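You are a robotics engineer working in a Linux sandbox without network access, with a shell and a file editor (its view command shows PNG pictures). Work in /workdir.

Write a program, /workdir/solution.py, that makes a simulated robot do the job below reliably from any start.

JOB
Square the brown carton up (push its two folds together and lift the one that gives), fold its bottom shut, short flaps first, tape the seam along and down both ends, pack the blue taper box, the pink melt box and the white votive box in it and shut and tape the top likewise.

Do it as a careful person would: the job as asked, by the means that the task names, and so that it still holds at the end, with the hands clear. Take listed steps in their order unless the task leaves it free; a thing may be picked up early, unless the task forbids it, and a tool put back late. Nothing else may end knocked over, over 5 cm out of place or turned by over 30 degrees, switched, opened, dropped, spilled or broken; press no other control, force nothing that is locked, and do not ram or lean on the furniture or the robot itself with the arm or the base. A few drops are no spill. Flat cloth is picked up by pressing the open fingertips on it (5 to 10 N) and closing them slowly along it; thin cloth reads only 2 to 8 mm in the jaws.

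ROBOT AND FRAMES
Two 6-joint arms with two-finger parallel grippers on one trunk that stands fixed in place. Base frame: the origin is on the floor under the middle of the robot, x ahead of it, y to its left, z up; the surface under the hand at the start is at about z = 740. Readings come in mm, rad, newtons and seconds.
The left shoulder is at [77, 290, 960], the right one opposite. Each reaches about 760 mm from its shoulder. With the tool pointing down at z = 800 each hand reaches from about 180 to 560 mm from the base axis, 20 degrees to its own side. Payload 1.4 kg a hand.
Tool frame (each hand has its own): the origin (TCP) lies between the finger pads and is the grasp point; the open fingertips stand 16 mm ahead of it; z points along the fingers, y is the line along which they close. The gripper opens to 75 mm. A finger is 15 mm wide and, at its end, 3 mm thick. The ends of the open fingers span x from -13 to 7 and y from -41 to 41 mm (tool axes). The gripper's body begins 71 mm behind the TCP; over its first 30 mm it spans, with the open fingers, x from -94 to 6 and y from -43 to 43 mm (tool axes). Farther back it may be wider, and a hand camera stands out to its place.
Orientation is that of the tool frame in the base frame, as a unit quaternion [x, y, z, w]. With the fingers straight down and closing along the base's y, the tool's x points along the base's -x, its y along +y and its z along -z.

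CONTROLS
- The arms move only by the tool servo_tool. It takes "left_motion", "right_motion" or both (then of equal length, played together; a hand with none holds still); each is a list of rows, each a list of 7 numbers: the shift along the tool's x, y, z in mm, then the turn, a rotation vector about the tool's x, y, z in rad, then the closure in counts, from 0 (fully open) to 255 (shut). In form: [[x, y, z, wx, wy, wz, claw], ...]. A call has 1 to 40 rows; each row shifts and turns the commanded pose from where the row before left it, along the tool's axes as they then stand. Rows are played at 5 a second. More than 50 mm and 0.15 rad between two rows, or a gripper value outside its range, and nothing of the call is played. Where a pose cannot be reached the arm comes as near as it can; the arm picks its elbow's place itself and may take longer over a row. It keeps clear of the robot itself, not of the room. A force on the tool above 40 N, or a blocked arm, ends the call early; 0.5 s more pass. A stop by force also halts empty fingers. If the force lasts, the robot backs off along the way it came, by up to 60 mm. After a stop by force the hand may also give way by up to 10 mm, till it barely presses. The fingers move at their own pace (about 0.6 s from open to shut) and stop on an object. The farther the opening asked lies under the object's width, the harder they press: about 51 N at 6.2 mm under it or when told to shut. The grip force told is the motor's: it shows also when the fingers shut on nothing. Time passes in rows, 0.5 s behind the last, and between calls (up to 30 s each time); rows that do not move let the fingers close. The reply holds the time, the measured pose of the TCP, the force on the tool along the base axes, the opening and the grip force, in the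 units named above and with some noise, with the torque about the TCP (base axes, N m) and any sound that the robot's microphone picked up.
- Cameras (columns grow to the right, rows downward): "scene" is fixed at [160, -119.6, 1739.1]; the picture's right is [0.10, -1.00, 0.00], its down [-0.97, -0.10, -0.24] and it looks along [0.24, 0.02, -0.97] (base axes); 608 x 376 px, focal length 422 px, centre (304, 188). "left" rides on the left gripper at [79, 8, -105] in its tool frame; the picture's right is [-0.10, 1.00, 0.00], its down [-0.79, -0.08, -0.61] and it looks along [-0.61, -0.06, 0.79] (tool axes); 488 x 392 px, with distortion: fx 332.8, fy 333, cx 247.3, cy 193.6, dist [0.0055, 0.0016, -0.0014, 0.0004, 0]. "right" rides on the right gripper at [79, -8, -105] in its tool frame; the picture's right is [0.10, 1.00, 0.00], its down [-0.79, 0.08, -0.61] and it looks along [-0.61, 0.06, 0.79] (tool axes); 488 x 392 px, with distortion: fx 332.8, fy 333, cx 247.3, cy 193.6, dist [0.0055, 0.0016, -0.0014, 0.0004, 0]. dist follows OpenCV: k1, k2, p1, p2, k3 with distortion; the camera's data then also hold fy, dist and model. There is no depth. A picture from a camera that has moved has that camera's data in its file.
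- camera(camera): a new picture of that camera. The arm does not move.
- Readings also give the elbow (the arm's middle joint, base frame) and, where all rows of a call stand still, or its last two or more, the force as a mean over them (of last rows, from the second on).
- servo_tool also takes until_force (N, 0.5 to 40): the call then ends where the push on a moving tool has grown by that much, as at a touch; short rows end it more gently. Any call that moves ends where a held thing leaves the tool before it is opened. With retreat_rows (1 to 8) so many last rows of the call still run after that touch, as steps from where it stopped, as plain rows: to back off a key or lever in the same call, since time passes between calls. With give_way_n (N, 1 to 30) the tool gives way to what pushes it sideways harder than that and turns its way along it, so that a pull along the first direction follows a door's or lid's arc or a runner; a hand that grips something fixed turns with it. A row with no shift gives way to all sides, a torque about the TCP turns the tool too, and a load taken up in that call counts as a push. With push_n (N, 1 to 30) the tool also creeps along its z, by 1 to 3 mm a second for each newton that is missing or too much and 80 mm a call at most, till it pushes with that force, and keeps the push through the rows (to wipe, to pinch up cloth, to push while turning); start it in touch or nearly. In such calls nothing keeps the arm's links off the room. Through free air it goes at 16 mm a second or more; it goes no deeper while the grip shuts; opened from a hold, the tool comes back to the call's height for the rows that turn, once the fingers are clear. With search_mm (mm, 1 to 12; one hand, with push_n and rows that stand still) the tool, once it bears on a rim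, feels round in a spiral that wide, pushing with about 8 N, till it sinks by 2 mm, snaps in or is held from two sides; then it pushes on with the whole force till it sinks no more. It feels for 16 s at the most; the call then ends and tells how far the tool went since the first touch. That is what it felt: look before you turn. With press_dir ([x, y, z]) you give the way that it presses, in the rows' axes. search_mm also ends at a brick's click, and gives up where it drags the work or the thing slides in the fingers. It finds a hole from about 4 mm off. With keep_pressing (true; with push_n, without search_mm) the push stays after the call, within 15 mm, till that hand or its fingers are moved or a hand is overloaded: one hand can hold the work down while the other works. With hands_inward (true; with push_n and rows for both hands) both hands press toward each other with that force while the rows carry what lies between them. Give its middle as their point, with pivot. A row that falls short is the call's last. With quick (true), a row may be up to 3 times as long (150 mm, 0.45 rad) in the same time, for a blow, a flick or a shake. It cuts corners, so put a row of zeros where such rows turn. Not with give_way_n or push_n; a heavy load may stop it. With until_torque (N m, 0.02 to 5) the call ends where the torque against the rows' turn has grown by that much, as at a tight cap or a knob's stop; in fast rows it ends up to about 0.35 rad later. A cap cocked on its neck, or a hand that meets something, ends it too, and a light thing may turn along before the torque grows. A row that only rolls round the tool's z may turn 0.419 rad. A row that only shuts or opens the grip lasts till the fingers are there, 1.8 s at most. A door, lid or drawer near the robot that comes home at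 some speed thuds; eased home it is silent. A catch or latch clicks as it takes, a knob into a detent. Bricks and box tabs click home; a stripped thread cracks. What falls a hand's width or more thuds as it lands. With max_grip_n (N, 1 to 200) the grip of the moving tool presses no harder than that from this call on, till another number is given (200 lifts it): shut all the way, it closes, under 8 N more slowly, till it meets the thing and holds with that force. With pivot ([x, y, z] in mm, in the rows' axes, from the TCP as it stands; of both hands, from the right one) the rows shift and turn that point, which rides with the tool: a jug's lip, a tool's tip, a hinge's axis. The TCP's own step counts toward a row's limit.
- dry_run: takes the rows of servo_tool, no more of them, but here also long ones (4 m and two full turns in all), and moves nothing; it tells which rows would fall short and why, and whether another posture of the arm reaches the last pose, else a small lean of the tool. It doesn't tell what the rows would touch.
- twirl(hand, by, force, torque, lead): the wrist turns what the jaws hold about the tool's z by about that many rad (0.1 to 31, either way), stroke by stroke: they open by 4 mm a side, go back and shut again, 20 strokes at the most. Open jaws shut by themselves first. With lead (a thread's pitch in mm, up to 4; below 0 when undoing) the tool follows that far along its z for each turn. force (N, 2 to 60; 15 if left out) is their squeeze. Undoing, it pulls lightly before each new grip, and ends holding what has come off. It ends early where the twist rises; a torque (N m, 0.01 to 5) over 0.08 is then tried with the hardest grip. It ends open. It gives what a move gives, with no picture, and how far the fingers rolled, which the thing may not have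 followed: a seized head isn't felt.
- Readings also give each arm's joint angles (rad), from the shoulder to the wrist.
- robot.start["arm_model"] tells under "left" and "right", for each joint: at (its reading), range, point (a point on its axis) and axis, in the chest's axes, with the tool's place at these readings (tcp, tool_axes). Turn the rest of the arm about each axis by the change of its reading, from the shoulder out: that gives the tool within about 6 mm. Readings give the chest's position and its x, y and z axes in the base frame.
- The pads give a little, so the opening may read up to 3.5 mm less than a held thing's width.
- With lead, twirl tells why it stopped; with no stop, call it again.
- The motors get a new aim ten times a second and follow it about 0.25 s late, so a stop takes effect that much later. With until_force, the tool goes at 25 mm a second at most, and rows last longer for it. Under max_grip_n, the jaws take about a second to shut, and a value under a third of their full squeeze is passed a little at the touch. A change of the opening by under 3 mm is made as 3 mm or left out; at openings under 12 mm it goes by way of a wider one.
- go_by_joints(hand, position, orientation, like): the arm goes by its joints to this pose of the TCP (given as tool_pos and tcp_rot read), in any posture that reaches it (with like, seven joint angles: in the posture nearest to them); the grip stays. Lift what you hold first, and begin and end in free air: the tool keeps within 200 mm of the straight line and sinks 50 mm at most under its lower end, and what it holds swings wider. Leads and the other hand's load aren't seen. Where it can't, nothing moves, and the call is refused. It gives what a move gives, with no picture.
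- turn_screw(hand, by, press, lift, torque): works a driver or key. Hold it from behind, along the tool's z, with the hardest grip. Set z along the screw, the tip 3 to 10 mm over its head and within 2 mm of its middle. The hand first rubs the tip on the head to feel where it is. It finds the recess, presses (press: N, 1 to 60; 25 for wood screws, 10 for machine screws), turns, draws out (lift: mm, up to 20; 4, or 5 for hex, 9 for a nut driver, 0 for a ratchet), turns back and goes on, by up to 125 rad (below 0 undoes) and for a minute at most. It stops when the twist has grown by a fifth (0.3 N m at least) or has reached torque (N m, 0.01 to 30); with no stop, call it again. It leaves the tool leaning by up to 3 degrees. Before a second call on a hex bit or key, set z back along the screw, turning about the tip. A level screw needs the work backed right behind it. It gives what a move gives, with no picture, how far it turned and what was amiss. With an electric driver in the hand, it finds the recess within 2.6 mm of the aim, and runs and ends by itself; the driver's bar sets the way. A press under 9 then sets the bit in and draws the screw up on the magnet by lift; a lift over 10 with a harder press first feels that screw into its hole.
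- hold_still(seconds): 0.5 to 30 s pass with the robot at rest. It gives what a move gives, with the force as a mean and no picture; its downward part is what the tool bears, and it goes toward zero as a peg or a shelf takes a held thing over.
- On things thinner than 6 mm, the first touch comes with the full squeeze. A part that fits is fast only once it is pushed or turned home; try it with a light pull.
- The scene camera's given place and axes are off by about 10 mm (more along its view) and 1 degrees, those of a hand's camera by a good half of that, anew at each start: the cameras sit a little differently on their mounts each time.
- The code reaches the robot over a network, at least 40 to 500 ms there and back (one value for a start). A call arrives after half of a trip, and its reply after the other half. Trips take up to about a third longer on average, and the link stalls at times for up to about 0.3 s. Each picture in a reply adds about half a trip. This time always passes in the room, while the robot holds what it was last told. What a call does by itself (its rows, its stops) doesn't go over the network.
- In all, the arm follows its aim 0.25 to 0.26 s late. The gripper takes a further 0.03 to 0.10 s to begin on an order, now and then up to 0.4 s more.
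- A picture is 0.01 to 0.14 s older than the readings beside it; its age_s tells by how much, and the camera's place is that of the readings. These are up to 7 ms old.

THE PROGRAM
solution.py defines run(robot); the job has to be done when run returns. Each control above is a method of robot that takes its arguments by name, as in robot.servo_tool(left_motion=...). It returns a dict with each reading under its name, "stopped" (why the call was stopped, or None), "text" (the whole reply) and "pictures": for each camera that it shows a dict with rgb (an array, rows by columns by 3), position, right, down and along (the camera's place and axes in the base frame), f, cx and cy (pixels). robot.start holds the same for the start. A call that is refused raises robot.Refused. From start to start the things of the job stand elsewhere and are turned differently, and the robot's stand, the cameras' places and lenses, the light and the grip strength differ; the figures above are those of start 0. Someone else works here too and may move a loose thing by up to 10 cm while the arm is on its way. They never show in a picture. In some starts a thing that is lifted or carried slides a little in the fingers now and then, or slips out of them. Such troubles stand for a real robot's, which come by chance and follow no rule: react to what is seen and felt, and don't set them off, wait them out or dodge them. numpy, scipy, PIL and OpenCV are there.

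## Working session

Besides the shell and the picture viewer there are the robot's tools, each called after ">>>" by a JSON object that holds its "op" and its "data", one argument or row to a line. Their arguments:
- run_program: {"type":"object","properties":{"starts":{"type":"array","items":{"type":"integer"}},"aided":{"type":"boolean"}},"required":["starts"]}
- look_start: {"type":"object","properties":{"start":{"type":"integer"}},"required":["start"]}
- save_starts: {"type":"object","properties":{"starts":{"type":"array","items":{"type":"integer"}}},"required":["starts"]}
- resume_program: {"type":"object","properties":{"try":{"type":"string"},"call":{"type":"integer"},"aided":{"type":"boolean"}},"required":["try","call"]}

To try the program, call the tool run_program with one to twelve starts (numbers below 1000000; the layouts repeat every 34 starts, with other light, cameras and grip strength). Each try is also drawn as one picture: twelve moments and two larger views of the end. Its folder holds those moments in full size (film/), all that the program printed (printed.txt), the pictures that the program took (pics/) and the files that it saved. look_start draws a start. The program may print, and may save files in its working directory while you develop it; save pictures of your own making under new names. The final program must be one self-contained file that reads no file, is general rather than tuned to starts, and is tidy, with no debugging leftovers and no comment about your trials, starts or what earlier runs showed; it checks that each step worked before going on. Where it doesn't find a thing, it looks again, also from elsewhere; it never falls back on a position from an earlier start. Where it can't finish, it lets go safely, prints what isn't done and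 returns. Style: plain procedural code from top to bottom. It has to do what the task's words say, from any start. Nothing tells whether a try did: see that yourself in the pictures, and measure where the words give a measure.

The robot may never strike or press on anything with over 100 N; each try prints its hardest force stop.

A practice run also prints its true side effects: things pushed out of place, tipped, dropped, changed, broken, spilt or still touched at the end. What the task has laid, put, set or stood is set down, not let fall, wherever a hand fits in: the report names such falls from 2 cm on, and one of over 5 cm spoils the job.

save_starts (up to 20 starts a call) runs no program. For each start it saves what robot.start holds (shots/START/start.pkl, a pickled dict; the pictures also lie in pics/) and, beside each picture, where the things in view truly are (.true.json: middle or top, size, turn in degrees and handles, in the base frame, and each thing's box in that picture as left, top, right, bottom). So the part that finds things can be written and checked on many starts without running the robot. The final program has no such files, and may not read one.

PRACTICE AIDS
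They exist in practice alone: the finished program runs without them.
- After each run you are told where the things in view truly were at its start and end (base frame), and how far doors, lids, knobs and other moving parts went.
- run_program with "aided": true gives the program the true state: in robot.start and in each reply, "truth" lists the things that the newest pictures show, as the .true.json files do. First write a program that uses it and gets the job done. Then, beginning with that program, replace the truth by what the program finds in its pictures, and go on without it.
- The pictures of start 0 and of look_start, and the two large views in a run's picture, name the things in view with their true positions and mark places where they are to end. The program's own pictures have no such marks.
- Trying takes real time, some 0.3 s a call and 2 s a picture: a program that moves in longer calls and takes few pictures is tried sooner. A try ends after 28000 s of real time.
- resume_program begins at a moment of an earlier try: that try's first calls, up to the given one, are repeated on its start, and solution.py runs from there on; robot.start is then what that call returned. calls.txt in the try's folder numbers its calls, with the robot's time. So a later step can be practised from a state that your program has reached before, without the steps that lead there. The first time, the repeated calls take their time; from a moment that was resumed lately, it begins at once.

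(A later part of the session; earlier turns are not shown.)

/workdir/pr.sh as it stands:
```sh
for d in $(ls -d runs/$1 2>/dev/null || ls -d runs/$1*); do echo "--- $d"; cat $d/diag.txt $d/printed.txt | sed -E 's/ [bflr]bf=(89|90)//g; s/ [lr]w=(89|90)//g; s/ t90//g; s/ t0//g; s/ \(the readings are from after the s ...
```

>>> {"op": "run_program", "data": {
  "starts": [109,125,129,133,105,106,111,113,114,115,121,127],
  "aided": true
}}

```text
start 109: the program ran to its end; ended at 1640 s after 715 calls; force stops 0; side effects: none; picture: runs/099_start109/film.png
truly, at the start (base frame, mm): brown carton middle [474.0, -61.0, 742.0], turned -79.0 degrees; blue taper box middle [721.0, 151.0, 753.0], turned -122.0 degrees; brown carton inside top [431.0, -69.0, 818.0], turned -79.0 degrees; pink melt box middle [411.0, 109.0, 757.0], turned 7.0 degrees; white votive box middle [558.0, 176.0, 760.0], turned 142.0 degrees; brown carton left bottom flap middle [385.0, -47.0, 748.0], turned to 0.0 degrees (shut 90.0, open 0.0); brown carton front bottom flap middle [387.0, -78.0, 742.0], turned to 0.0 degrees (shut 90.0, open 0.0); brown carton left wall middle [469.0, -31.0, 748.0], turned to 2.0 degrees (shut 90.0, open 0.0); brown carton back bottom flap middle [416.0, -225.0, 751.0], turned to 0.0 degrees (shut 90.0, open 0.0); brown carton back wall middle [503.0, -208.0, 751.0], turned to 178.0 degrees (shut 90.0, open 0.0); purple wax rosette middle [448.0, 336.0, 766.0], turned 132.0 degrees; brown carton left top flap middle [552.0, -15.0, 748.0], turned to 0.0 degrees (shut 90.0, open 0.0); brown carton front top flap middle [562.0, -43.0, 742.0], turned to 0.0 degrees (shut 90.0, open 0.0); teal wax rosette middle [508.0, 336.0, 766.0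], turned -154.0 degrees; pink wax bloom middle [448.0, 394.0, 766.0], turned 95.0 degrees; brown carton back top flap middle [591.0, -190.0, 751.0], turned to 0.0 degrees (shut 90.0, open 0.0)
truly, at the end (base frame, mm): brown carton middle [414.0, -148.0, 792.0], turned 143.0 degrees; blue taper box middle [458.0, -83.0, 760.0], turned 144.0 degrees; pink melt box middle [433.0, -77.0, 790.0], turned 45.0 degrees; white votive box middle [401.0, -40.0, 793.0], turned -135.0 degrees
truly, parts that move: brown carton left bottom flap turns from 90 (shut) to 0 (open) degrees: 0 at the start, -0.4 to 161.9 on the way, 89.7 at the end; brown carton front bottom flap turns from 90 (shut) to 0 (open) degrees: 0 at the start, -0.2 to 90.4 on the way, 90 at the end; brown carton left wall turns from 90 (shut) to 0 (open) degrees: 2 at the start, 2 to 135 on the way, 87.4 at the end; brown carton back bottom flap turns from 90 (shut) to 0 (open) degrees: 0 at the start, -16 to 90.4 on the way, 90 at the end; brown carton back wall turns from 90 (shut) to 0 (open) degrees: 178 at the start, 45 to 178 on the way, 92.6 at the end; brown carton left top flap turns from 90 (shut) to 0 (open) degrees: 0 at the start, -1.2 to 149.8 on the way, 88.6 at the end; brown carton front top flap turns from 90 (shut) to 0 (open) degrees: 0 at the start, -7.8 to 90.3 on the way, 45.8 at the end; brown carton back top flap turns from 90 (shut) to 0 (open) degrees: 0 at the start, -3.3 to 89.3 on the way, 46.3 at the end
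GAVE UP at 28 tape the top a pose is out of reach [14, 14, 14, 28, 28, 28, 28, 28, 28]

start 125: the program ran to its end; ended at 1807 s after 754 calls; force stops 0; side effects: none; picture: runs/099_start125/film.png
truly, at the start (base frame, mm): brown carton middle [411.0, -144.0, 742.0], turned -12.0 degrees; blue taper box middle [391.0, 189.0, 753.0], turned -96.0 degrees; brown carton inside top [402.0, -188.0, 818.0], turned -12.0 degrees; pink melt box middle [538.0, 227.0, 757.0], turned 14.0 degrees; white votive box middle [541.0, 98.0, 760.0], turned -38.0 degrees; brown carton left bottom flap middle [364.0, -221.0, 748.0], turned to 0.0 degrees (shut 90.0, open 0.0); brown carton front bottom flap middle [392.0, -231.0, 742.0], turned to 0.1 degrees (shut 90.0, open 0.0); brown carton left wall middle [382.0, -138.0, 748.0], turned to 2.0 degrees (shut 90.0, open 0.0); brown carton left top flap middle [400.0, -55.0, 748.0], turned to 0.0 degrees (shut 90.0, open 0.0); brown carton front top flap middle [430.0, -57.0, 742.0], turned to 0.0 degrees (shut 90.0, open 0.0); brown carton back bottom flap middle [539.0, -263.0, 751.0], turned to 0.0 degrees (shut 90.0, open 0.0); brown carton back wall middle [558.0, -176.0, 751.0], turned to 178.0 degrees (shut 90.0, open 0.0); green tape gun middle [412.0, -443.0, 769.0], turned 6.0 degrees; purple wax rosette middle [348.0, 336.0, 766.0], turned 132.0 degrees; brown carton right bottom flap middle [569.0, -266.0, 744.0], turned to -0.0 degrees (shut 90.0, open 0.0); brown carton back top flap middle [577.0, -89.0, 751.0], turned to 0.0 degrees (shut 90.0, open 0.0)
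truly, at the end (base frame, mm): brown carton middle [413.0, -156.0, 792.0], turned 143.0 degrees; pink wax bloom middle [348.0, 394.0, 766.0], turned 95.0 degrees; yellow wax bloom middle [348.0, 786.0, 766.0], turned -53.0 degrees
truly, parts that move: brown carton left bottom flap turns from 90 (shut) to 0 (open) degrees: 0 at the start, 0 to 163.3 on the way, 89.7 at the end; brown carton front bottom flap turns from 90 (shut) to 0 (open) degrees: 0.1 at the start, -0.2 to 90.4 on the way, 90 at the end; brown carton left wall turns from 90 (shut) to 0 (open) degrees: 2 at the start, 2 to 135 on the way, 87.4 at the end; brown carton left top flap turns from 90 (shut) to 0 (open) degrees: 0 at the start, -1.3 to 149.9 on the way, 90 at the end; brown carton front top flap turns from 90 (shut) to 0 (open) degrees: 0 at the start, -12.6 to 90.3 on the way, 90.2 at the end; brown carton back bottom flap turns from 90 (shut) to 0 (open) degrees: 0 at the start, -17.1 to 90.3 on the way, 90 at the end; brown carton back wall turns from 90 (shut) to 0 (open) degrees: 178 at the start, 45 to 178 on the way, 92.6 at the end; brown carton right bottom flap turns from 90 (shut) to 0 (open) degrees: -0 at the start, -0.2 to 160.6 on the way, 89.7 at the end
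got to 31 troubles in [10, 17, 18, 28]

start 129: the program ran to its end; ended at 1559 s after 694 calls; force stops 0; side effects: none; picture: runs/099_start129/film.png
truly, at the start (base frame, mm): brown carton middle [419.0, -142.0, 742.0], turned -98.0 degrees; blue taper box middle [575.0, 157.0, 753.0], turned -87.0 degrees; brown carton inside top [374.0, -136.0, 818.0], turned -98.0 degrees; pink melt box middle [394.0, 100.0, 757.0], turned 163.0 degrees; white votive box middle [275.0, 197.0, 760.0], turned 97.0 degrees; brown carton back wall middle [399.0, -290.0, 751.0], turned to 178.0 degrees (shut 90.0, open 0.0); brown carton back bottom flap middle [311.0, -279.0, 751.0], turned to 0.0 degrees (shut 90.0, open 0.0); brown carton front bottom flap middle [330.0, -130.0, 742.0], turned to 0.0 degrees (shut 90.0, open 0.0); brown carton left wall middle [422.0, -112.0, 748.0], turned to 2.0 degrees (shut 90.0, open 0.0); brown carton left bottom flap middle [338.0, -101.0, 748.0], turned to 0.0 degrees (shut 90.0, open 0.0); brown carton back top flap middle [487.0, -302.0, 751.0], turned to 0.0 degrees (shut 90.0, open 0.0); brown carton front top flap middle [507.0, -153.0, 742.0], turned to 0.0 degrees (shut 90.0, open 0.0); brown carton left top flap middle [507.0, -123.0, 748.0], turned to 0.0 degrees (shut 90.0, open 0.0); purple wax rosette middle [348.0, 286.0, 766.0], turned 132.0 degrees; teal wax rosette middle [408.0, 286.0, 766.0], turned -154.0 degrees; pink wax bloom middle [348.0, 344.0, 766.0], turned 95.0 degrees
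truly, at the end (base frame, mm): brown carton middle [415.0, -150.0, 792.0], turned 143.0 degrees
truly, parts that move: brown carton back wall turns from 90 (shut) to 0 (open) degrees: 178 at the start, 45 to 178 on the way, 90.7 at the end; brown carton back bottom flap turns from 90 (shut) to 0 (open) degrees: 0 at the start, -14.9 to 90.3 on the way, 90 at the end; brown carton front bottom flap turns from 90 (shut) to 0 (open) degrees: 0 at the start, -0.2 to 90.3 on the way, 90 at the end; brown carton left wall turns from 90 (shut) to 0 (open) degrees: 2 at the start, 2 to 135.1 on the way, 89.3 at the end; brown carton left bottom flap turns from 90 (shut) to 0 (open) degrees: 0 at the start, 0 to 157.2 on the way, 89.7 at the end; brown carton back top flap turns from 90 (shut) to 0 (open) degrees: 0 at the start, -2.7 to 90.3 on the way, 90.3 at the end; brown carton front top flap turns from 90 (shut) to 0 (open) degrees: 0 at the start, -13.5 to 90.3 on the way, 90.2 at the end; brown carton left top flap turns from 90 (shut) to 0 (open) degrees: 0 at the start, -0.2 to 149.7 on the way, 90 at the end
got to 31 troubles in [5, 16, 25]

start 133: the program ran to its end; ended at 2087 s after 747 calls; force stops 0; side effects: none; picture: runs/099_start133/film.png
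truly, at the start (base frame, mm): brown carton middle [337.0, -21.0, 742.0], turned -83.0 degrees; blue taper box middle [388.0, 248.0, 753.0], turned -7.0 degrees; brown carton inside top [293.0, -26.0, 818.0], turned -83.0 degrees; pink melt box middle [490.0, 130.0, 757.0], turned -2.0 degrees; white votive box middle [623.0, 120.0, 760.0], turned 107.0 degrees; brown carton back wall middle [356.0, -169.0, 751.0], turned to 178.0 degrees (shut 90.0, open 0.0); brown carton left wall middle [333.0, 9.0, 748.0], turned to 2.0 degrees (shut 90.0, open 0.0); brown carton front bottom flap middle [249.0, -32.0, 742.0], turned to 0.0 degrees (shut 90.0, open 0.0); purple wax rosette middle [398.0, 336.0, 766.0], turned 132.0 degrees; brown carton back bottom flap middle [268.0, -181.0, 751.0], turned to 0.0 degrees (shut 90.0, open 0.0); brown carton left bottom flap middle [249.0, -1.0, 748.0], turned to 0.0 degrees (shut 90.0, open 0.0); brown carton front top flap middle [425.0, -9.0, 742.0], turned to 0.0 degrees (shut 90.0, open 0.0); brown carton back top flap middle [444.0, -158.0, 751.0], turned to 0.0 degrees (shut 90.0, open 0.0); brown carton left top flap middle [418.0, 20.0, 748.0], turned to 0.0 degrees (shut 90.0, open 0.0); teal wax rosette middle [458.0, 336.0, 766.0], turned -154.0 degrees; pink wax bloom middle [398.0, 394.0, 766.0], turned 95.0 degrees
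truly, at the end (base frame, mm): brown carton middle [413.0, -158.0, 792.0], turned 143.0 degrees
truly, parts that move: brown carton back wall turns from 90 (shut) to 0 (open) degrees: 178 at the start, 45 to 178 on the way, 92.6 at the end; brown carton left wall turns from 90 (shut) to 0 (open) degrees: 2 at the start, 2 to 135 on the way, 87.4 at the end; brown carton front bottom flap turns from 90 (shut) to 0 (open) degrees: 0 at the start, -0.2 to 90.3 on the way, 90 at the end; brown carton back bottom flap turns from 90 (shut) to 0 (open) degrees: 0 at the start, -17.3 to 90.4 on the way, 90 at the end; brown carton left bottom flap turns from 90 (shut) to 0 (open) degrees: 0 at the start, 0 to 163.8 on the way, 89.7 at the end; brown carton front top flap turns from 90 (shut) to 0 (open) degrees: 0 at the start, -17.1 to 90.3 on the way, 90.2 at the end; brown carton back top flap turns from 90 (shut) to 0 (open) degrees: 0 at the start, -2.9 to 90.3 on the way, 90.3 at the end; brown carton left top flap turns from 90 (shut) to 0 (open) degrees: 0 at the start, -1.5 to 149.8 on the way, 90 at the end
got to 31 troubles in [16, 16]

start 105: the program ran to its end; ended at 1225 s after 540 calls; force stops 0; side effects: none; picture: runs/099_start105/film.png
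truly, at the start (base frame, mm): brown carton middle [453.0, -145.0, 742.0], turned -78.0 degrees; blue taper box middle [377.0, 168.0, 753.0], turned -171.0 degrees; brown carton inside top [409.0, -155.0, 818.0], turned -78.0 degrees; pink melt box middle [490.0, 57.0, 757.0], turned -9.0 degrees; white votive box middle [612.0, 90.0, 760.0], turned -90.0 degrees; brown carton front bottom flap middle [366.0, -164.0, 742.0], turned to 0.0 degrees (shut 90.0, open 0.0); brown carton left bottom flap middle [363.0, -134.0, 748.0], turned to 0.0 degrees (shut 90.0, open 0.0); brown carton back bottom flap middle [397.0, -311.0, 751.0], turned to 0.0 degrees (shut 90.0, open 0.0); brown carton left wall middle [447.0, -116.0, 748.0], turned to 2.0 degrees (shut 90.0, open 0.0); purple wax rosette middle [398.0, 286.0, 766.0], turned 132.0 degrees; brown carton back wall middle [484.0, -292.0, 751.0], turned to 178.0 degrees (shut 90.0, open 0.0); teal wax rosette middle [458.0, 286.0, 766.0], turned -154.0 degrees; pink wax bloom middle [398.0, 344.0, 766.0], turned 95.0 degrees; brown carton left top flap middle [530.0, -98.0, 748.0], turned to 0.0 degrees (shut 90.0, open 0.0); brown carton front top flap middle [540.0, -127.0, 742.0], turned to 0.0 degrees (shut 90.0, open 0.0); plant board middle [458.0, 315.0, 750.0], turned -90.0 degrees
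truly, at the end (base frame, mm): brown carton middle [525.0, -9.0, 866.0], turned 147.0 degrees; brown carton inside top [484.0, -74.0, 911.0], turned 147.0 degrees; pink melt box middle [318.0, 379.0, 757.0], turned 90.0 degrees; white votive box middle [316.0, 241.0, 760.0], turned -90.0 degrees
truly, parts that move: brown carton front bottom flap turns from 90 (shut) to 0 (open) degrees: 0 at the start, -0.2 to 90.4 on the way, 90.3 at the end; brown carton left bottom flap turns from 90 (shut) to 0 (open) degrees: 0 at the start, 0 to 165.7 on the way, 93.5 at the end; brown carton back bottom flap turns from 90 (shut) to 0 (open) degrees: 0 at the start, -18.2 to 90.4 on the way, 90.3 at the end; brown carton left wall turns from 90 (shut) to 0 (open) degrees: 2 at the start, 2 to 135.1 on the way, 87.5 at the end; brown carton back wall turns from 90 (shut) to 0 (open) degrees: 178 at the start, 45 to 178 on the way, 92.5 at the end; brown carton left top flap turns from 90 (shut) to 0 (open) degrees: 0 at the start, 0 to 0 on the way, 0 at the end; brown carton front top flap turns from 90 (shut) to 0 (open) degrees: 0 at the start, -2.7 to 6.8 on the way, -0.2 at the end; brown carton back top flap turns from 90 (shut) to 0 (open) degrees: 0 at the start, -2.7 to 7.4 on the way, 1.3 at the end
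GAVE UP at 14 tape the bottom a pose is out of reach [14, 14, 14, 14, 14, 14]

start 106: the program ran to its end; ended at 1788 s after 743 calls; force stops 0; side effects: none; picture: runs/099_start106/film.png
truly, at the start (base frame, mm): brown carton middle [513.0, -79.0, 742.0], turned -83.0 degrees; blue taper box middle [479.0, 277.0, 753.0], turned -178.0 degrees; brown carton inside top [468.0, -84.0, 818.0], turned -83.0 degrees; pink melt box middle [455.0, 144.0, 757.0], turned -8.0 degrees; white votive box middle [728.0, 294.0, 760.0], turned 58.0 degrees; brown carton front bottom flap middle [424.0, -89.0, 742.0], turned to 0.0 degrees (shut 90.0, open 0.0); brown carton left bottom flap middle [425.0, -59.0, 748.0], turned to 0.0 degrees (shut 90.0, open 0.0); brown carton back bottom flap middle [442.0, -238.0, 751.0], turned to 0.0 degrees (shut 90.0, open 0.0); pink wax bloom middle [498.0, 444.0, 766.0], turned 95.0 degrees; brown carton left wall middle [509.0, -49.0, 748.0], turned to 2.0 degrees (shut 90.0, open 0.0); purple wax rosette middle [498.0, 386.0, 766.0], turned 132.0 degrees; brown carton back wall middle [530.0, -228.0, 751.0], turned to 178.0 degrees (shut 90.0, open 0.0); concrete candle trough middle [578.0, 640.0, 763.0], turned -90.0 degrees; plant board middle [558.0, 415.0, 750.0], turned -90.0 degrees; teal wax rosette middle [558.0, 386.0, 766.0], turned -154.0 degrees; brown carton left top flap middle [593.0, -39.0, 748.0], turned to 0.0 degrees (shut 90.0, open 0.0)
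truly, at the end (base frame, mm): brown carton middle [423.0, -156.0, 792.0], turned 143.0 degrees
truly, parts that move: brown carton front bottom flap turns from 90 (shut) to 0 (open) degrees: 0 at the start, -0.2 to 90.4 on the way, 90 at the end; brown carton left bottom flap turns from 90 (shut) to 0 (open) degrees: 0 at the start, -0.4 to 159.9 on the way, 89.7 at the end; brown carton back bottom flap turns from 90 (shut) to 0 (open) degrees: 0 at the start, -15.3 to 90.3 on the way, 90 at the end; brown carton left wall turns from 90 (shut) to 0 (open) degrees: 2 at the start, 2 to 135 on the way, 87.6 at the end; brown carton back wall turns from 90 (shut) to 0 (open) degrees: 178 at the start, 45 to 178 on the way, 92.4 at the end; brown carton left top flap turns from 90 (shut) to 0 (open) degrees: 0 at the start, -1.1 to 149.9 on the way, 90 at the end; brown carton front top flap turns from 90 (shut) to 0 (open) degrees: 0 at the start, -10.5 to 90.3 on the way, 90.3 at the end; brown carton back top flap turns from 90 (shut) to 0 (open) degrees: 0 at the start, -2.8 to 90.3 on the way, 90.3 at the end
got to 31 troubles in [14]

start 111: the program ran to its end; ended at 1938 s after 811 calls; force stops 0; side effects: none; picture: runs/099_start111/film.png
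truly, at the start (base frame, mm): blue taper box middle [640.0, 112.0, 753.0], turned -19.0 degrees; brown carton inside top [481.0, -128.0, 818.0], turned -100.0 degrees; pink melt box middle [482.0, 111.0, 757.0], turned 6.0 degrees; white votive box middle [683.0, 4.0, 760.0], turned 2.0 degrees; brown carton back bottom flap middle [411.0, -268.0, 751.0], turned to 0.0 degrees (shut 90.0, open 0.0); brown carton front bottom flap middle [437.0, -120.0, 742.0], turned to 0.0 degrees (shut 90.0, open 0.0); brown carton left bottom flap middle [446.0, -91.0, 748.0], turned to 0.0 degrees (shut 90.0, open 0.0); purple wax rosette middle [498.0, 236.0, 766.0], turned 132.0 degrees; pink wax bloom middle [498.0, 294.0, 766.0], turned 95.0 degrees; brown carton back wall middle [498.0, -283.0, 751.0], turned to 178.0 degrees (shut 90.0, open 0.0); teal wax rosette middle [558.0, 236.0, 766.0], turned -154.0 degrees; brown carton left wall middle [530.0, -106.0, 748.0], turned to 2.0 degrees (shut 90.0, open 0.0); plant board middle [558.0, 265.0, 750.0], turned -90.0 degrees; tall wax cactus middle [618.0, 265.0, 782.0], turned -117.0 degrees; brown carton left top flap middle [613.0, -121.0, 748.0], turned to 0.0 degrees (shut 90.0, open 0.0); brown carton back top flap middle [586.0, -299.0, 751.0], turned to 0.0 degrees (shut 90.0, open 0.0)
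truly, at the end (base frame, mm): brown carton middle [423.0, -153.0, 792.0], turned 142.0 degrees
truly, parts that move: brown carton back bottom flap turns from 90 (shut) to 0 (open) degrees: 0 at the start, -18.3 to 90.6 on the way, 90 at the end; brown carton front bottom flap turns from 90 (shut) to 0 (open) degrees: 0 at the start, -2.8 to 90.4 on the way, 90 at the end; brown carton left bottom flap turns from 90 (shut) to 0 (open) degrees: 0 at the start, -0.4 to 171.8 on the way, 89.7 at the end; brown carton back wall turns from 90 (shut) to 0 (open) degrees: 178 at the start, 45 to 178 on the way, 92.6 at the end; brown carton left wall turns from 90 (shut) to 0 (open) degrees: 2 at the start, 2 to 135 on the way, 87.4 at the end; brown carton left top flap turns from 90 (shut) to 0 (open) degrees: 0 at the start, -1.5 to 149.8 on the way, 90 at the end; brown carton back top flap turns from 90 (shut) to 0 (open) degrees: 0 at the start, -3 to 90.3 on the way, 90.3 at the end; brown carton front top flap turns from 90 (shut) to 0 (open) degrees: 0 at the start, -15.2 to 90.3 on the way, 90.2 at the end
got to 31 troubles in [16, 16, 18, 28]

start 113: the program ran to its end; ended at 1831 s after 688 calls; force stops 0; side effects: none; picture: runs/099_start113/film.png
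truly, at the start (base frame, mm): brown carton middle [429.0, -194.0, 742.0], turned -86.0 degrees; blue taper box middle [622.0, 74.0, 753.0], turned -148.0 degrees; brown carton inside top [384.0, -197.0, 818.0], turned -86.0 degrees; pink melt box middle [464.0, -10.0, 757.0], turned 149.0 degrees; white votive box middle [620.0, -39.0, 760.0], turned 1.0 degrees; brown carton front bottom flap middle [340.0, -200.0, 742.0], turned to 0.0 degrees (shut 90.0, open 0.0); brown carton left bottom flap middle [342.0, -170.0, 748.0], turned to 0.0 degrees (shut 90.0, open 0.0); brown carton left wall middle [427.0, -164.0, 748.0], turned to 2.0 degrees (shut 90.0, open 0.0); brown carton back bottom flap middle [350.0, -349.0, 751.0], turned to 0.0 degrees (shut 90.0, open 0.0); brown carton back wall middle [439.0, -343.0, 751.0], turned to 178.0 degrees (shut 90.0, open 0.0); concrete candle trough middle [528.0, 440.0, 763.0], turned -90.0 degrees; brown carton left top flap middle [511.0, -158.0, 748.0], turned to 0.0 degrees (shut 90.0, open 0.0); brown carton front top flap middle [517.0, -188.0, 742.0], turned to 0.0 degrees (shut 90.0, open 0.0); yellow wax bloom middle [448.0, 636.0, 766.0], turned -53.0 degrees; brown carton back top flap middle [527.0, -337.0, 751.0], turned to 0.0 degrees (shut 90.0, open 0.0); pink wax bloom middle [448.0, 244.0, 766.0], turned 95.0 degrees
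truly, at the end (base frame, mm): brown carton middle [417.0, -148.0, 792.0], turned 144.0 degrees
truly, parts that move: brown carton front bottom flap turns from 90 (shut) to 0 (open) degrees: 0 at the start, -0.2 to 90.4 on the way, 90 at the end; brown carton left bottom flap turns from 90 (shut) to 0 (open) degrees: 0 at the start, 0 to 160.7 on the way, 89.7 at the end; brown carton left wall turns from 90 (shut) to 0 (open) degrees: 2 at the start, 2 to 135.1 on the way, 87.4 at the end; brown carton back bottom flap turns from 90 (shut) to 0 (open) degrees: 0 at the start, -17.9 to 90.4 on the way, 90 at the end; brown carton back wall turns from 90 (shut) to 0 (open) degrees: 178 at the start, 45 to 178 on the way, 92.6 at the end; brown carton left top flap turns from 90 (shut) to 0 (open) degrees: 0 at the start, -2.2 to 150.1 on the way, 90 at the end; brown carton front top flap turns from 90 (shut) to 0 (open) degrees: 0 at the start, -15 to 90.3 on the way, 90.2 at the end; brown carton back top flap turns from 90 (shut) to 0 (open) degrees: 0 at the start, -3.5 to 90.3 on the way, 90.3 at the end
got to 31 troubles in []

start 114: the program ran to its end; ended at 1765 s after 732 calls; force stops 0; side effects: none; picture: runs/099_start114/film.png
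truly, at the start (base frame, mm): brown carton middle [488.0, -231.0, 742.0], turned -99.0 degrees; blue taper box middle [521.0, 78.0, 753.0], turned -33.0 degrees; brown carton inside top [444.0, -224.0, 818.0], turned -99.0 degrees; pink melt box middle [436.0, -44.0, 757.0], turned 10.0 degrees; white votive box middle [702.0, -30.0, 760.0], turned 24.0 degrees; brown carton back bottom flap middle [377.0, -365.0, 751.0], turned to 0.0 degrees (shut 90.0, open 0.0); brown carton front bottom flap middle [401.0, -217.0, 742.0], turned to 0.0 degrees (shut 90.0, open 0.0); brown carton left bottom flap middle [409.0, -188.0, 748.0], turned to 0.0 degrees (shut 90.0, open 0.0); brown carton back wall middle [465.0, -379.0, 751.0], turned to 178.0 degrees (shut 90.0, open 0.0); brown carton left wall middle [493.0, -201.0, 748.0], turned to 2.0 degrees (shut 90.0, open 0.0); brown carton back top flap middle [553.0, -393.0, 751.0], turned to 0.0 degrees (shut 90.0, open 0.0); brown carton front top flap middle [576.0, -245.0, 742.0], turned to 0.0 degrees (shut 90.0, open 0.0); brown carton left top flap middle [577.0, -214.0, 748.0], turned to 0.0 degrees (shut 90.0, open 0.0); concrete candle trough middle [578.0, 440.0, 763.0], turned -90.0 degrees; purple wax rosette middle [498.0, 186.0, 766.0], turned 132.0 degrees; yellow wax bloom middle [498.0, 636.0, 766.0], turned -53.0 degrees
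truly, at the end (base frame, mm): brown carton middle [427.0, -156.0, 792.0], turned 142.0 degrees
truly, parts that move: brown carton back bottom flap turns from 90 (shut) to 0 (open) degrees: 0 at the start, -15.7 to 90.5 on the way, 90 at the end; brown carton front bottom flap turns from 90 (shut) to 0 (open) degrees: 0 at the start, -0.2 to 90.4 on the way, 90 at the end; brown carton left bottom flap turns from 90 (shut) to 0 (open) degrees: 0 at the start, -0.3 to 160.4 on the way, 89.7 at the end; brown carton back wall turns from 90 (shut) to 0 (open) degrees: 178 at the start, 45 to 178 on the way, 92.4 at the end; brown carton left wall turns from 90 (shut) to 0 (open) degrees: 2 at the start, 2 to 135 on the way, 87.6 at the end; brown carton back top flap turns from 90 (shut) to 0 (open) degrees: 0 at the start, -2.9 to 90.3 on the way, 90.3 at the end; brown carton front top flap turns from 90 (shut) to 0 (open) degrees: 0 at the start, -7.4 to 90.3 on the way, 90.2 at the end; brown carton left top flap turns from 90 (shut) to 0 (open) degrees: 0 at the start, -1.3 to 149.9 on the way, 90 at the end
got to 31 troubles in [28]

start 115: the program ran to its end; ended at 1673 s after 698 calls; force stops 0; side effects: none; picture: runs/099_start115/film.png
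truly, at the start (base frame, mm): brown carton middle [528.0, -105.0, 742.0], turned -90.0 degrees; blue taper box middle [458.0, 185.0, 753.0], turned 155.0 degrees; brown carton inside top [483.0, -105.0, 818.0], turned -90.0 degrees; pink melt box middle [473.0, 65.0, 757.0], turned -4.0 degrees; white votive box middle [700.0, 106.0, 760.0], turned 105.0 degrees; brown carton front bottom flap middle [439.0, -105.0, 742.0], turned to 0.0 degrees (shut 90.0, open 0.0); brown carton left bottom flap middle [443.0, -75.0, 748.0], turned to 0.0 degrees (shut 90.0, open 0.0); brown carton back bottom flap middle [439.0, -255.0, 751.0], turned to 0.0 degrees (shut 90.0, open 0.0); brown carton right bottom flap middle [443.0, -285.0, 744.0], turned to -0.0 degrees (shut 90.0, open 0.0); brown carton left wall middle [528.0, -75.0, 748.0], turned to 2.0 degrees (shut 90.0, open 0.0); purple wax rosette middle [498.0, 286.0, 766.0], turned 132.0 degrees; brown carton back wall middle [528.0, -255.0, 751.0], turned to 178.0 degrees (shut 90.0, open 0.0); pink wax bloom middle [498.0, 344.0, 766.0], turned 95.0 degrees; teal wax rosette middle [558.0, 286.0, 766.0], turned -154.0 degrees; brown carton left top flap middle [613.0, -75.0, 748.0], turned to 0.0 degrees (shut 90.0, open 0.0); brown carton front top flap middle [617.0, -105.0, 742.0], turned to 0.0 degrees (shut 90.0, open 0.0)
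truly, at the end (base frame, mm): brown carton middle [419.0, -157.0, 792.0], turned 142.0 degrees
truly, parts that move: brown carton front bottom flap turns from 90 (shut) to 0 (open) degrees: 0 at the start, -1.3 to 90.4 on the way, 90 at the end; brown carton left bottom flap turns from 90 (shut) to 0 (open) degrees: 0 at the start, -0.5 to 163.7 on the way, 89.7 at the end; brown carton back bottom flap turns from 90 (shut) to 0 (open) degrees: 0 at the start, -15.7 to 90.4 on the way, 90 at the end; brown carton right bottom flap turns from 90 (shut) to 0 (open) degrees: -0 at the start, -0.1 to 163.4 on the way, 89.7 at the end; brown carton left wall turns from 90 (shut) to 0 (open) degrees: 2 at the start, 2 to 135 on the way, 87.4 at the end; brown carton back wall turns from 90 (shut) to 0 (open) degrees: 178 at the start, 45 to 178 on the way, 92.6 at the end; brown carton left top flap turns from 90 (shut) to 0 (open) degrees: 0 at the start, -1.6 to 150.3 on the way, 90 at the end; brown carton front top flap turns from 90 (shut) to 0 (open) degrees: 0 at the start, -11.7 to 90.3 on the way, 90.2 at the end
got to 31 troubles in []

start 121: the program ran to its end; ended at 1597 s after 663 calls; force stops 0; side effects: none; picture: runs/099_start121/film.png
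truly, at the start (base frame, mm): brown carton middle [389.0, -137.0, 742.0], turned -90.0 degrees; blue taper box middle [348.0, 100.0, 753.0], turned 2.0 degrees; brown carton inside top [344.0, -137.0, 818.0], turned -90.0 degrees; pink melt box middle [323.0, 15.0, 757.0], turned -4.0 degrees; white votive box middle [546.0, 51.0, 760.0], turned 79.0 degrees; brown carton back bottom flap middle [299.0, -287.0, 751.0], turned to 0.0 degrees (shut 90.0, open 0.0); brown carton back wall middle [388.0, -287.0, 751.0], turned to 178.0 degrees (shut 90.0, open 0.0); brown carton front bottom flap middle [300.0, -137.0, 742.0], turned to 0.0 degrees (shut 90.0, open 0.0); brown carton left bottom flap middle [304.0, -107.0, 748.0], turned to 0.0 degrees (shut 90.0, open 0.0); brown carton left wall middle [389.0, -107.0, 748.0], turned to 2.0 degrees (shut 90.0, open 0.0); brown carton back top flap middle [477.0, -287.0, 751.0], turned to 0.0 degrees (shut 90.0, open 0.0); brown carton front top flap middle [477.0, -137.0, 742.0], turned to 0.0 degrees (shut 90.0, open 0.0); brown carton left top flap middle [474.0, -107.0, 748.0], turned to 0.0 degrees (shut 90.0, open 0.0); purple wax rosette middle [348.0, 236.0, 766.0], turned 132.0 degrees; teal wax rosette middle [408.0, 236.0, 766.0], turned -154.0 degrees; plant board middle [408.0, 265.0, 750.0], turned -90.0 degrees
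truly, at the end (base frame, mm): brown carton middle [407.0, -151.0, 792.0], turned 143.0 degrees
truly, parts that move: brown carton back bottom flap turns from 90 (shut) to 0 (open) degrees: 0 at the start, -17.8 to 90.4 on the way, 90 at the end; brown carton back wall turns from 90 (shut) to 0 (open) degrees: 178 at the start, 45 to 178 on the way, 92.5 at the end; brown carton front bottom flap turns from 90 (shut) to 0 (open) degrees: 0 at the start, -0.2 to 90.4 on the way, 90 at the end; brown carton left bottom flap turns from 90 (shut) to 0 (open) degrees: 0 at the start, 0 to 163.9 on the way, 89.7 at the end; brown carton left wall turns from 90 (shut) to 0 (open) degrees: 2 at the start, 2 to 135.1 on the way, 87.5 at the end; brown carton back top flap turns from 90 (shut) to 0 (open) degrees: 0 at the start, -2.4 to 90.3 on the way, 90.3 at the end; brown carton front top flap turns from 90 (shut) to 0 (open) degrees: 0 at the start, -13.3 to 90.3 on the way, 90.2 at the end; brown carton left top flap turns from 90 (shut) to 0 (open) degrees: 0 at the start, -1.2 to 150.2 on the way, 90 at the end
got to 31 troubles in []

start 127: the program ran to its end; ended at 1750 s after 697 calls; force stops 0; side effects: none; picture: runs/099_start127/film.png
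truly, at the start (base frame, mm): brown carton middle [510.0, -60.0, 742.0], turned -87.0 degrees; blue taper box middle [471.0, 296.0, 753.0], turned -12.0 degrees; brown carton inside top [466.0, -63.0, 818.0], turned -87.0 degrees; pink melt box middle [403.0, 177.0, 757.0], turned 87.0 degrees; white votive box middle [659.0, 198.0, 760.0], turned -13.0 degrees; purple wax rosette middle [498.0, 386.0, 766.0], turned 132.0 degrees; brown carton front bottom flap middle [421.0, -65.0, 742.0], turned to 0.0 degrees (shut 90.0, open 0.0); brown carton left bottom flap middle [424.0, -35.0, 748.0], turned to 0.0 degrees (shut 90.0, open 0.0); brown carton back bottom flap middle [430.0, -215.0, 751.0], turned to 0.0 degrees (shut 90.0, open 0.0); pink wax bloom middle [498.0, 444.0, 766.0], turned 95.0 degrees; teal wax rosette middle [558.0, 386.0, 766.0], turned -154.0 degrees; brown carton right bottom flap middle [435.0, -245.0, 744.0], turned to -0.0 degrees (shut 90.0, open 0.0); brown carton left wall middle [508.0, -30.0, 748.0], turned to 2.0 degrees (shut 90.0, open 0.0); plant board middle [558.0, 415.0, 750.0], turned -90.0 degrees; brown carton back wall middle [518.0, -210.0, 751.0], turned to 178.0 degrees (shut 90.0, open 0.0); brown carton right wall middle [520.0, -240.0, 744.0], turned to 2.0 degrees (shut 90.0, open 0.0)
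truly, at the end (base frame, mm): brown carton middle [434.0, -152.0, 792.0], turned 142.0 degrees
truly, parts that move: brown carton front bottom flap turns from 90 (shut) to 0 (open) degrees: 0 at the start, -0.2 to 90.4 on the way, 90 at the end; brown carton left bottom flap turns from 90 (shut) to 0 (open) degrees: 0 at the start, 0 to 162.6 on the way, 89.7 at the end; brown carton back bottom flap turns from 90 (shut) to 0 (open) degrees: 0 at the start, -15.9 to 90.4 on the way, 90 at the end; brown carton right bottom flap turns from 90 (shut) to 0 (open) degrees: -0 at the start, -0 to 163 on the way, 89.7 at the end; brown carton left wall turns from 90 (shut) to 0 (open) degrees: 2 at the start, 2 to 135 on the way, 87.5 at the end; brown carton back wall turns from 90 (shut) to 0 (open) degrees: 178 at the start, 45 to 178 on the way, 92.5 at the end; brown carton right wall turns from 90 (shut) to 0 (open) degrees: 2 at the start, 2 to 135 on the way, 87.5 at the end; brown carton left top flap turns from 90 (shut) to 0 (open) degrees: 0 at the start, -1.4 to 149.9 on the way, 90 at the end
got to 31 troubles in []
```

```bash
cd /workdir; G='!!|GAVE' W=210 sh pr.sh 099; python t86.py '099*' | cut -c1-120
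```

```text
--- runs/099_start105
!! #330 tape the bottom: a move fell short tape:1664 tape_seam:1466
!! #395 tape the bottom: a move fell short tape:1664 tape_seam:1466
!! #463 tape the bottom: the tape did not run in one piece tape:1667
!! #481 tape the bottom: stopped in row 5 (right hand): the arm was blocked; the commanded pose tape:1664 tape_seam:1430 fly:1424
!! #507 tape the bottom: stopped in row 5 (right hand): the arm was blocked; the commanded pose tape:1664 tape_seam:1430 fly:1424
!! #529 tape the bottom: a pose is out of reach tape:1664 tape_seam:1429 arch:492
 #540 1224s == 14 GAVE UP [19:19] root(525,-9,866) y147
GAVE UP at 14 tape the bottom a pose is out of reach [14, 14, 14, 14, 14, 14]
--- runs/099_start106
!! #321 tape the bottom: the tape did not stick tape:1664 tape_seam:1442
--- runs/099_start109
!! #287 tape the bottom: the tape gun's handle was missed tape:1659 take_gun:1376
!! #324 tape the bottom: stopped in row 35 (right hand): the arm was blocked; the commanded pos tape:1664 tape_seam:1429 arch:497
!! #354 tape the bottom: stopped in row 35 (right hand): the arm was blocked; the commanded pos tape:1664 tape_seam:1429 arch:497
!! #695 tape the top: the tape gun's handle was missed tape:1659 take_gun:1376
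!! #700 tape the top: a pose is out of reach take_gun:1374 travel:480 route:457
!! #703 tape the top: a pose is out of reach take_gun:1374 travel:480 route:457
!! #706 tape the top: a pose is out of reach take_gun:1374 travel:480 route:457
!! #709 tape the top: a pose is out of reach take_gun:1374 travel:480 route:457
!! #712 tape the top: a pose is out of reach take_gun:1374 travel:480 route:457
 #715 1640s == 28 GAVE UP [19:26] root(414,-148,792) y143
GAVE UP at 28 tape the top a pose is out of reach [14, 14, 14, 28, 28, 28, 28, 28, 28]
--- runs/099_start111
!! #427 pack the blue box: a move fell short lower_box:1354 let_go:392 grip:386
!! #499 pack the blue box: the blue box could not be picked up pack:1693 take_box:1331
!! #534 pack the white box: stopped in row 6 (left hand): the held thing left the tool; the comman pack:1697 take_box:1327
!! #708 tape the top: stopped in row 4 (right hand): the held thing left the tool; the comma tape:1659 take_gun:1379
--- runs/099_start113
--- runs/099_start114
!! #628 tape the top: the tape did not stick tape:1664 tape_seam:1442
--- runs/099_start115
--- runs/099_start121
--- runs/099_start125
!! #214 crease that flap: the fingers did not get astride the wall crease_short:1602 crease_flap:1218
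!! #442 pack the pink box: the pink box caught on something pack:1697 lower_box:1349
!! #481 pack the white box: stopped in row 5 (left hand): the held thing left the tool; the comman pack:1697 take_box:1327
!! #658 tape the top: stopped in row 4 (right hand): the held thing left the tool; the comma tape:1659 take_gun:1379
--- runs/099_start127
--- runs/099_start129
!! #128 square the carton up: the carton did not stay open open_carton:1587
!! #402 pack the blue box: a move fell short bring:1525 carry:1112 grip:386
!! #563 fold the far long top flap: a move fell short bring:1525 carry:1112 grip:386
--- runs/099_start133
!! #396 pack the blue box: a move fell short lower_box:1354 let_go:392 grip:386
!! #472 pack the blue box: the blue box could not be picked up pack:1693 take_box:1331
099_start105 grip 52 
    T#282 z -41 0 0 4 t90 ....rr..r....rr..r..rr.........srrs...
    T#346 z 0 -1 -1 3 t90 .......rr.r....rr....rrrr.r.......rrrs
    T#411 z 0 -1 0 2 t90 ....rr..r....rr.....rr.r........srr.s.
    T#471 z 1 1 0 3 t86 ......................................
    T#497 z 1 0 0 3 t87 ......................................
099_start106 grip 51 
    T#302 z -44 0 0 -3 t96 ......................................
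    T#339 z 1 0 0 2 t91 ....rr.rr....rr....rrrrrr......rrr..s.
    T#661 z 1 0 0 1 t92 .....rrr.r...rrr....rrrr.r.......rrr..
099_start109 grip 54 
    T#313 z -40 3 3 5 t86 ......................................
    T#343 z 1 0 0 3 t87 ..................................rrr.
    T#373 z 1 0 0 3 t91 ....rrr.....rrr....rrrrr.r.....rrrs...
099_start111 grip 53 
    T#302 z -43 0 0 3 t90 .......rrr.r....rr....rrrrr.r...r..rrs
    T#731 z -44 0 0 4 t90 ....rs.rr...r..rr....rrrrr.r...r..rrs.
099_start113 grip 51 
    T#301 z -45 -2 -1 2 t90 .....rr.rr.r..rr....rrrrrr......rrr..s
    T#610 z 3 1 1 5 t90 ....rrr.r...rrr....rrrr.r......rrrs...
099_start114 grip 60 
    T#300 z -39 0 0 1 t90 ....rrr.r.r..rr....rrrrr..r..r..rr..s.
    T#609 z 2 0 0 -6 t96 ......................................
    T#656 z -40 0 1 1 t89 ....rrr....rrr.....rrrr.r....rrrs.....
099_start115 grip 51 
    T#296 z -42 1 0 4 t91 .......r.rr....rr....rrrr.r.r.....rrr.
    T#615 z 1 0 0 4 t91 ....rsr...r..rr....rrrr.r.r..r..rr..s.
099_start121 grip 52 
    T#272 z -42 -1 -1 3 t90 .....rr.rr.r..rr....rrrrr......r..rrs.
    T#582 z -1 -3 -3 0 t90 ....rrr...r..rr....rrrrr..r...r..rrs..
099_start125 grip 60 
    T#309 z -43 0 0 3 t90 .......rrrr.r..rr...r.rrrr..r.....rrrs
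    T#671 z 1 0 0 2 t90 ....rrr...r..rr....rrrrrr......rrr..s.
099_start127 grip 50 
    T#288 z -41 -1 0 0 t91 .....rrr.rr.rrr....rrrrrr......rrrs...
    T#614 z -43 0 0 0 t91 ....rrr...r..rr....rrrrr.r.....rrrs...
099_start129 grip 59 
    T#297 z -37 4 4 4 t90 ....rr.r...rrr....rrrr.r..r....rrr..s.
    T#613 z 1 0 0 0 t90 ....rrr.r.r..r.r...r.rrrr......rrr..s.
099_start133 grip 51 
    T#271 z -44 0 0 7 t91 .......rrrr.r..rr....rr.r.r.r.....rrr.
    T#667 z 0 -4 -4 2 t91 .....rsrr..r.rrr....rrr.r..rr....rrr..
```

```bash
cd /workdir && wc -l src/*.py && ls && G='!!|==|   #' W=170 sh pr.sh 099_start105 | head -120
```

```text
  510 src/a_motion.py
  229 src/b_vision.py
  110 src/b_vision2.py
   83 src/b_vision3.py
  536 src/c_steps.py
  327 src/d_job.py
  108 src/dev.py
   97 src/dev2.py
 2000 total
body.py
body_calib.py
body_full.py
body_main.py
body_pack.py
body_std.py
body_turn.py
cam.py
e1.py
e2.py
e3.py
e4.py
e5.py
ed.py
fr.py
kin.py
lay.py
lib0.py
lib1.py
mk.sh
mm.sh
mock.py
mocklib.py
mont.py
off.py
old
pics
pr.sh
pv.py
runs
shots
show.py
solution.py
src
start0
t10.py
t11.py
t12.py
t13.py
t14.py
t15.py
t16.py
t17.py
t17b.py
t18.py
t19.py
t20.py
t21.py
t22.py
t23.py
t24.py
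t25.py
t26.py
t27.py
t28.py
t29.py
t30.py
t31.py
t32.py
t33.py
t34.py
t35.py
t36.py
t37.py
t38.py
t39.py
t4.py
t40.py
t41.py
t42.py
t5.py
t50.py
t51.py
t52.py
t53.py
t54.py
t55.py
t56.py
t57.py
t58.py
t59.py
t6.py
t60.py
t7.py
t70.py
t71.py
t72.py
t73.py
t74.py
t75.py
t76.py
t77.py
t78.py
t79.py
t8.py
t80.py
t81.py
t82.py
t83.py
t84.py
t85.py
t86.py
t87.py
t88.py
t89.py
t9.py
t90.py
t91.py
t92.py
t93.py
t94.py
t95.py
tr.py
trf.py
tv.py
view
--- runs/099_start105
 #3 2s == 0 calibrate the arms and cameras [18:44] root(453,-145,742) y-78
   #28 get_bearings:1538 right hand out of reach, approached as far as the arm can: row 22 (row 22: the arm would meet the robot's body; short by 2.0 mm and 0.087 rad)
 #40 108s == 1 find the things [18:46] root(453,-145,742) y-78
 #47 112s == 2 put a box aside [18:46] root(453,-145,742) y-78
 #59 136s == 3 put a box aside [18:47]
 #71 161s == 4 put a box aside [18:47] root(453,-145,742) y-78
 #91 210s == 5 square the carton up [18:48] root(453,-145,742) y-78
 #129 330s == 6 stand the carton up [18:51] root(500,-40,742) y-103
 #141 362s == 7 fold the near short bottom flap [18:51] root(494,-54,866) y125
 #156 390s == 8 crease that flap [18:52] root(471,-26,866) y120 bbf=-6 lw=86 rbf=57 rw=86
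   #164 crease_flap:1217 stopped in row 4 (right hand): the held thing left the tool
   #168 crease_flap:1217 stopped in row 3 (right hand): the held thing left the tool
 #179 431s == 9 fold the far short bottom flap [18:53] root(474,-18,866) y118 bbf=-4 lw=87 rbf=109 rw=87
 #196 469s == 10 crease that flap [18:53] root(486,-42,866) y117 bbf=-4 lbf=72 lw=87 rbf=91 rw=87
 #213 504s == 11 fold the far long bottom flap [18:54] root(480,-44,866) y120 bbf=-6 lbf=94 lw=87 rbf=91 rw=87
 #235 557s == 12 flatten that flap [18:55] root(498,-45,866) y143 bbf=-6 fbf=33 lbf=93 lw=87 rbf=91 rw=87
   #245 flatten_flap:1198 the left wrist leant on something, up to 4 N
   #246 flatten_flap:1200 the left wrist leant on something, up to 4 N
 #247 589s == 13 fold the near long bottom flap [18:56] root(502,-40,866) y143 bbf=-6 fbf=47 lbf=93 lw=87 rbf=91 rw=87
 #262 623s == 14 tape the bottom [18:57] root(535,-3,866) y142 bbf=34 fbf=47 lbf=93 lw=87 rbf=91 rw=87
   #295 tape_seam:1435 heard: rip
   #296 tape_seam:1438 heard: rip
   #299 tape_seam:1445 heard: rip
   #304 tape_seam:1450 heard: rip
   #305 tape_seam:1450 heard: rip
   #308 steady:1399 heard: rip
   #311 tape_seam:1453 heard: rip
   #312 tape_seam:1453 heard: rip, rip
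   #322 tape_seam:1463 heard: snap, rip
   #323 tape_seam:1463 heard: rip
   #324 tape_seam:1464 heard: rip
   #325 tape_seam:1464 heard: snap
   #327 tape_seam:1465 the left forearm leant on something, up to 4 N
   #328 tape_seam:1466 right hand out of reach, approached as far as the arm can: row 2 (row 2: the arm would meet the other arm; short by 4.0 mm and 0.0 rad) | the left 
   #329 anchor:263 the left forearm leant on something, up to 6 N
   #330 anchor:263 the left forearm leant on something, up to 6 N
!! #330 tape the bottom: a move fell short tape:1664 tape_seam:1466
   #360 tape_seam:1438 heard: rip
   #361 tape_seam:1439 heard: rip
   #363 tape_seam:1445 heard: rip
   #368 tape_seam:1450 heard: rip
   #369 tape_seam:1450 heard: rip
   #374 tape_seam:1453 heard: rip
   #375 tape_seam:1453 heard: rip
   #376 tape_seam:1453 heard: rip, rip
   #377 tape_seam:1453 heard: rip
   #379 tape_seam:1458 heard: rip
   #387 tape_seam:1463 heard: rip
   #388 tape_seam:1463 heard: rip
   #389 tape_seam:1464 heard: rip
   #390 tape_seam:1464 heard: snap
   #392 tape_seam:1465 the left forearm leant on something, up to 7 N
   #393 tape_seam:1466 right hand out of reach, approached as far as the arm can: row 2 (row 2: the arm would meet the other arm; short by 6.0 mm and 0.017 rad) | the lef
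   #394 anchor:263 the left forearm leant on something, up to 8 N
   #395 anchor:263 the left forearm leant on something, up to 7 N
!! #395 tape the bottom: a move fell short tape:1664 tape_seam:1466
   #422 tape_seam:1435 heard: rip
   #423 tape_seam:1438 heard: rip
   #426 tape_seam:1445 heard: rip
   #431 tape_seam:1450 heard: rip
   #432 tape_seam:1450 heard: rip
   #438 tape_seam:1453 heard: rip, rip
   #439 tape_seam:1453 heard: rip, rip
   #441 tape_seam:1453 heard: rip
   #450 tape_seam:1464 heard: snap, rip
   #451 tape_seam:1464 heard: rip, rip
   #452 tape_seam:1464 heard: rip
   #454 tape_seam:1466 heard: snap
!! #463 tape the bottom: the tape did not run in one piece tape:1667
   #479 tape_seam:1430 stopped in row 5 (right hand): the arm was blocked
!! #481 tape the bottom: stopped in row 5 (right hand): the arm was blocked; the commanded pose tape:1664 tape_seam:1430 fly:1424
   #505 tape_seam:1430 stopped in row 5 (right hand): the arm was blocked
!! #507 tape the bottom: stopped in row 5 (right hand): the arm was blocked; the commanded pose tape:1664 tape_seam:1430 fly:1424
!! #529 tape the bottom: a pose is out of reach tape:1664 tape_seam:1429 arch:492
 #540 1224s == 14 GAVE UP [19:19] root(525,-9,866) y147
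```

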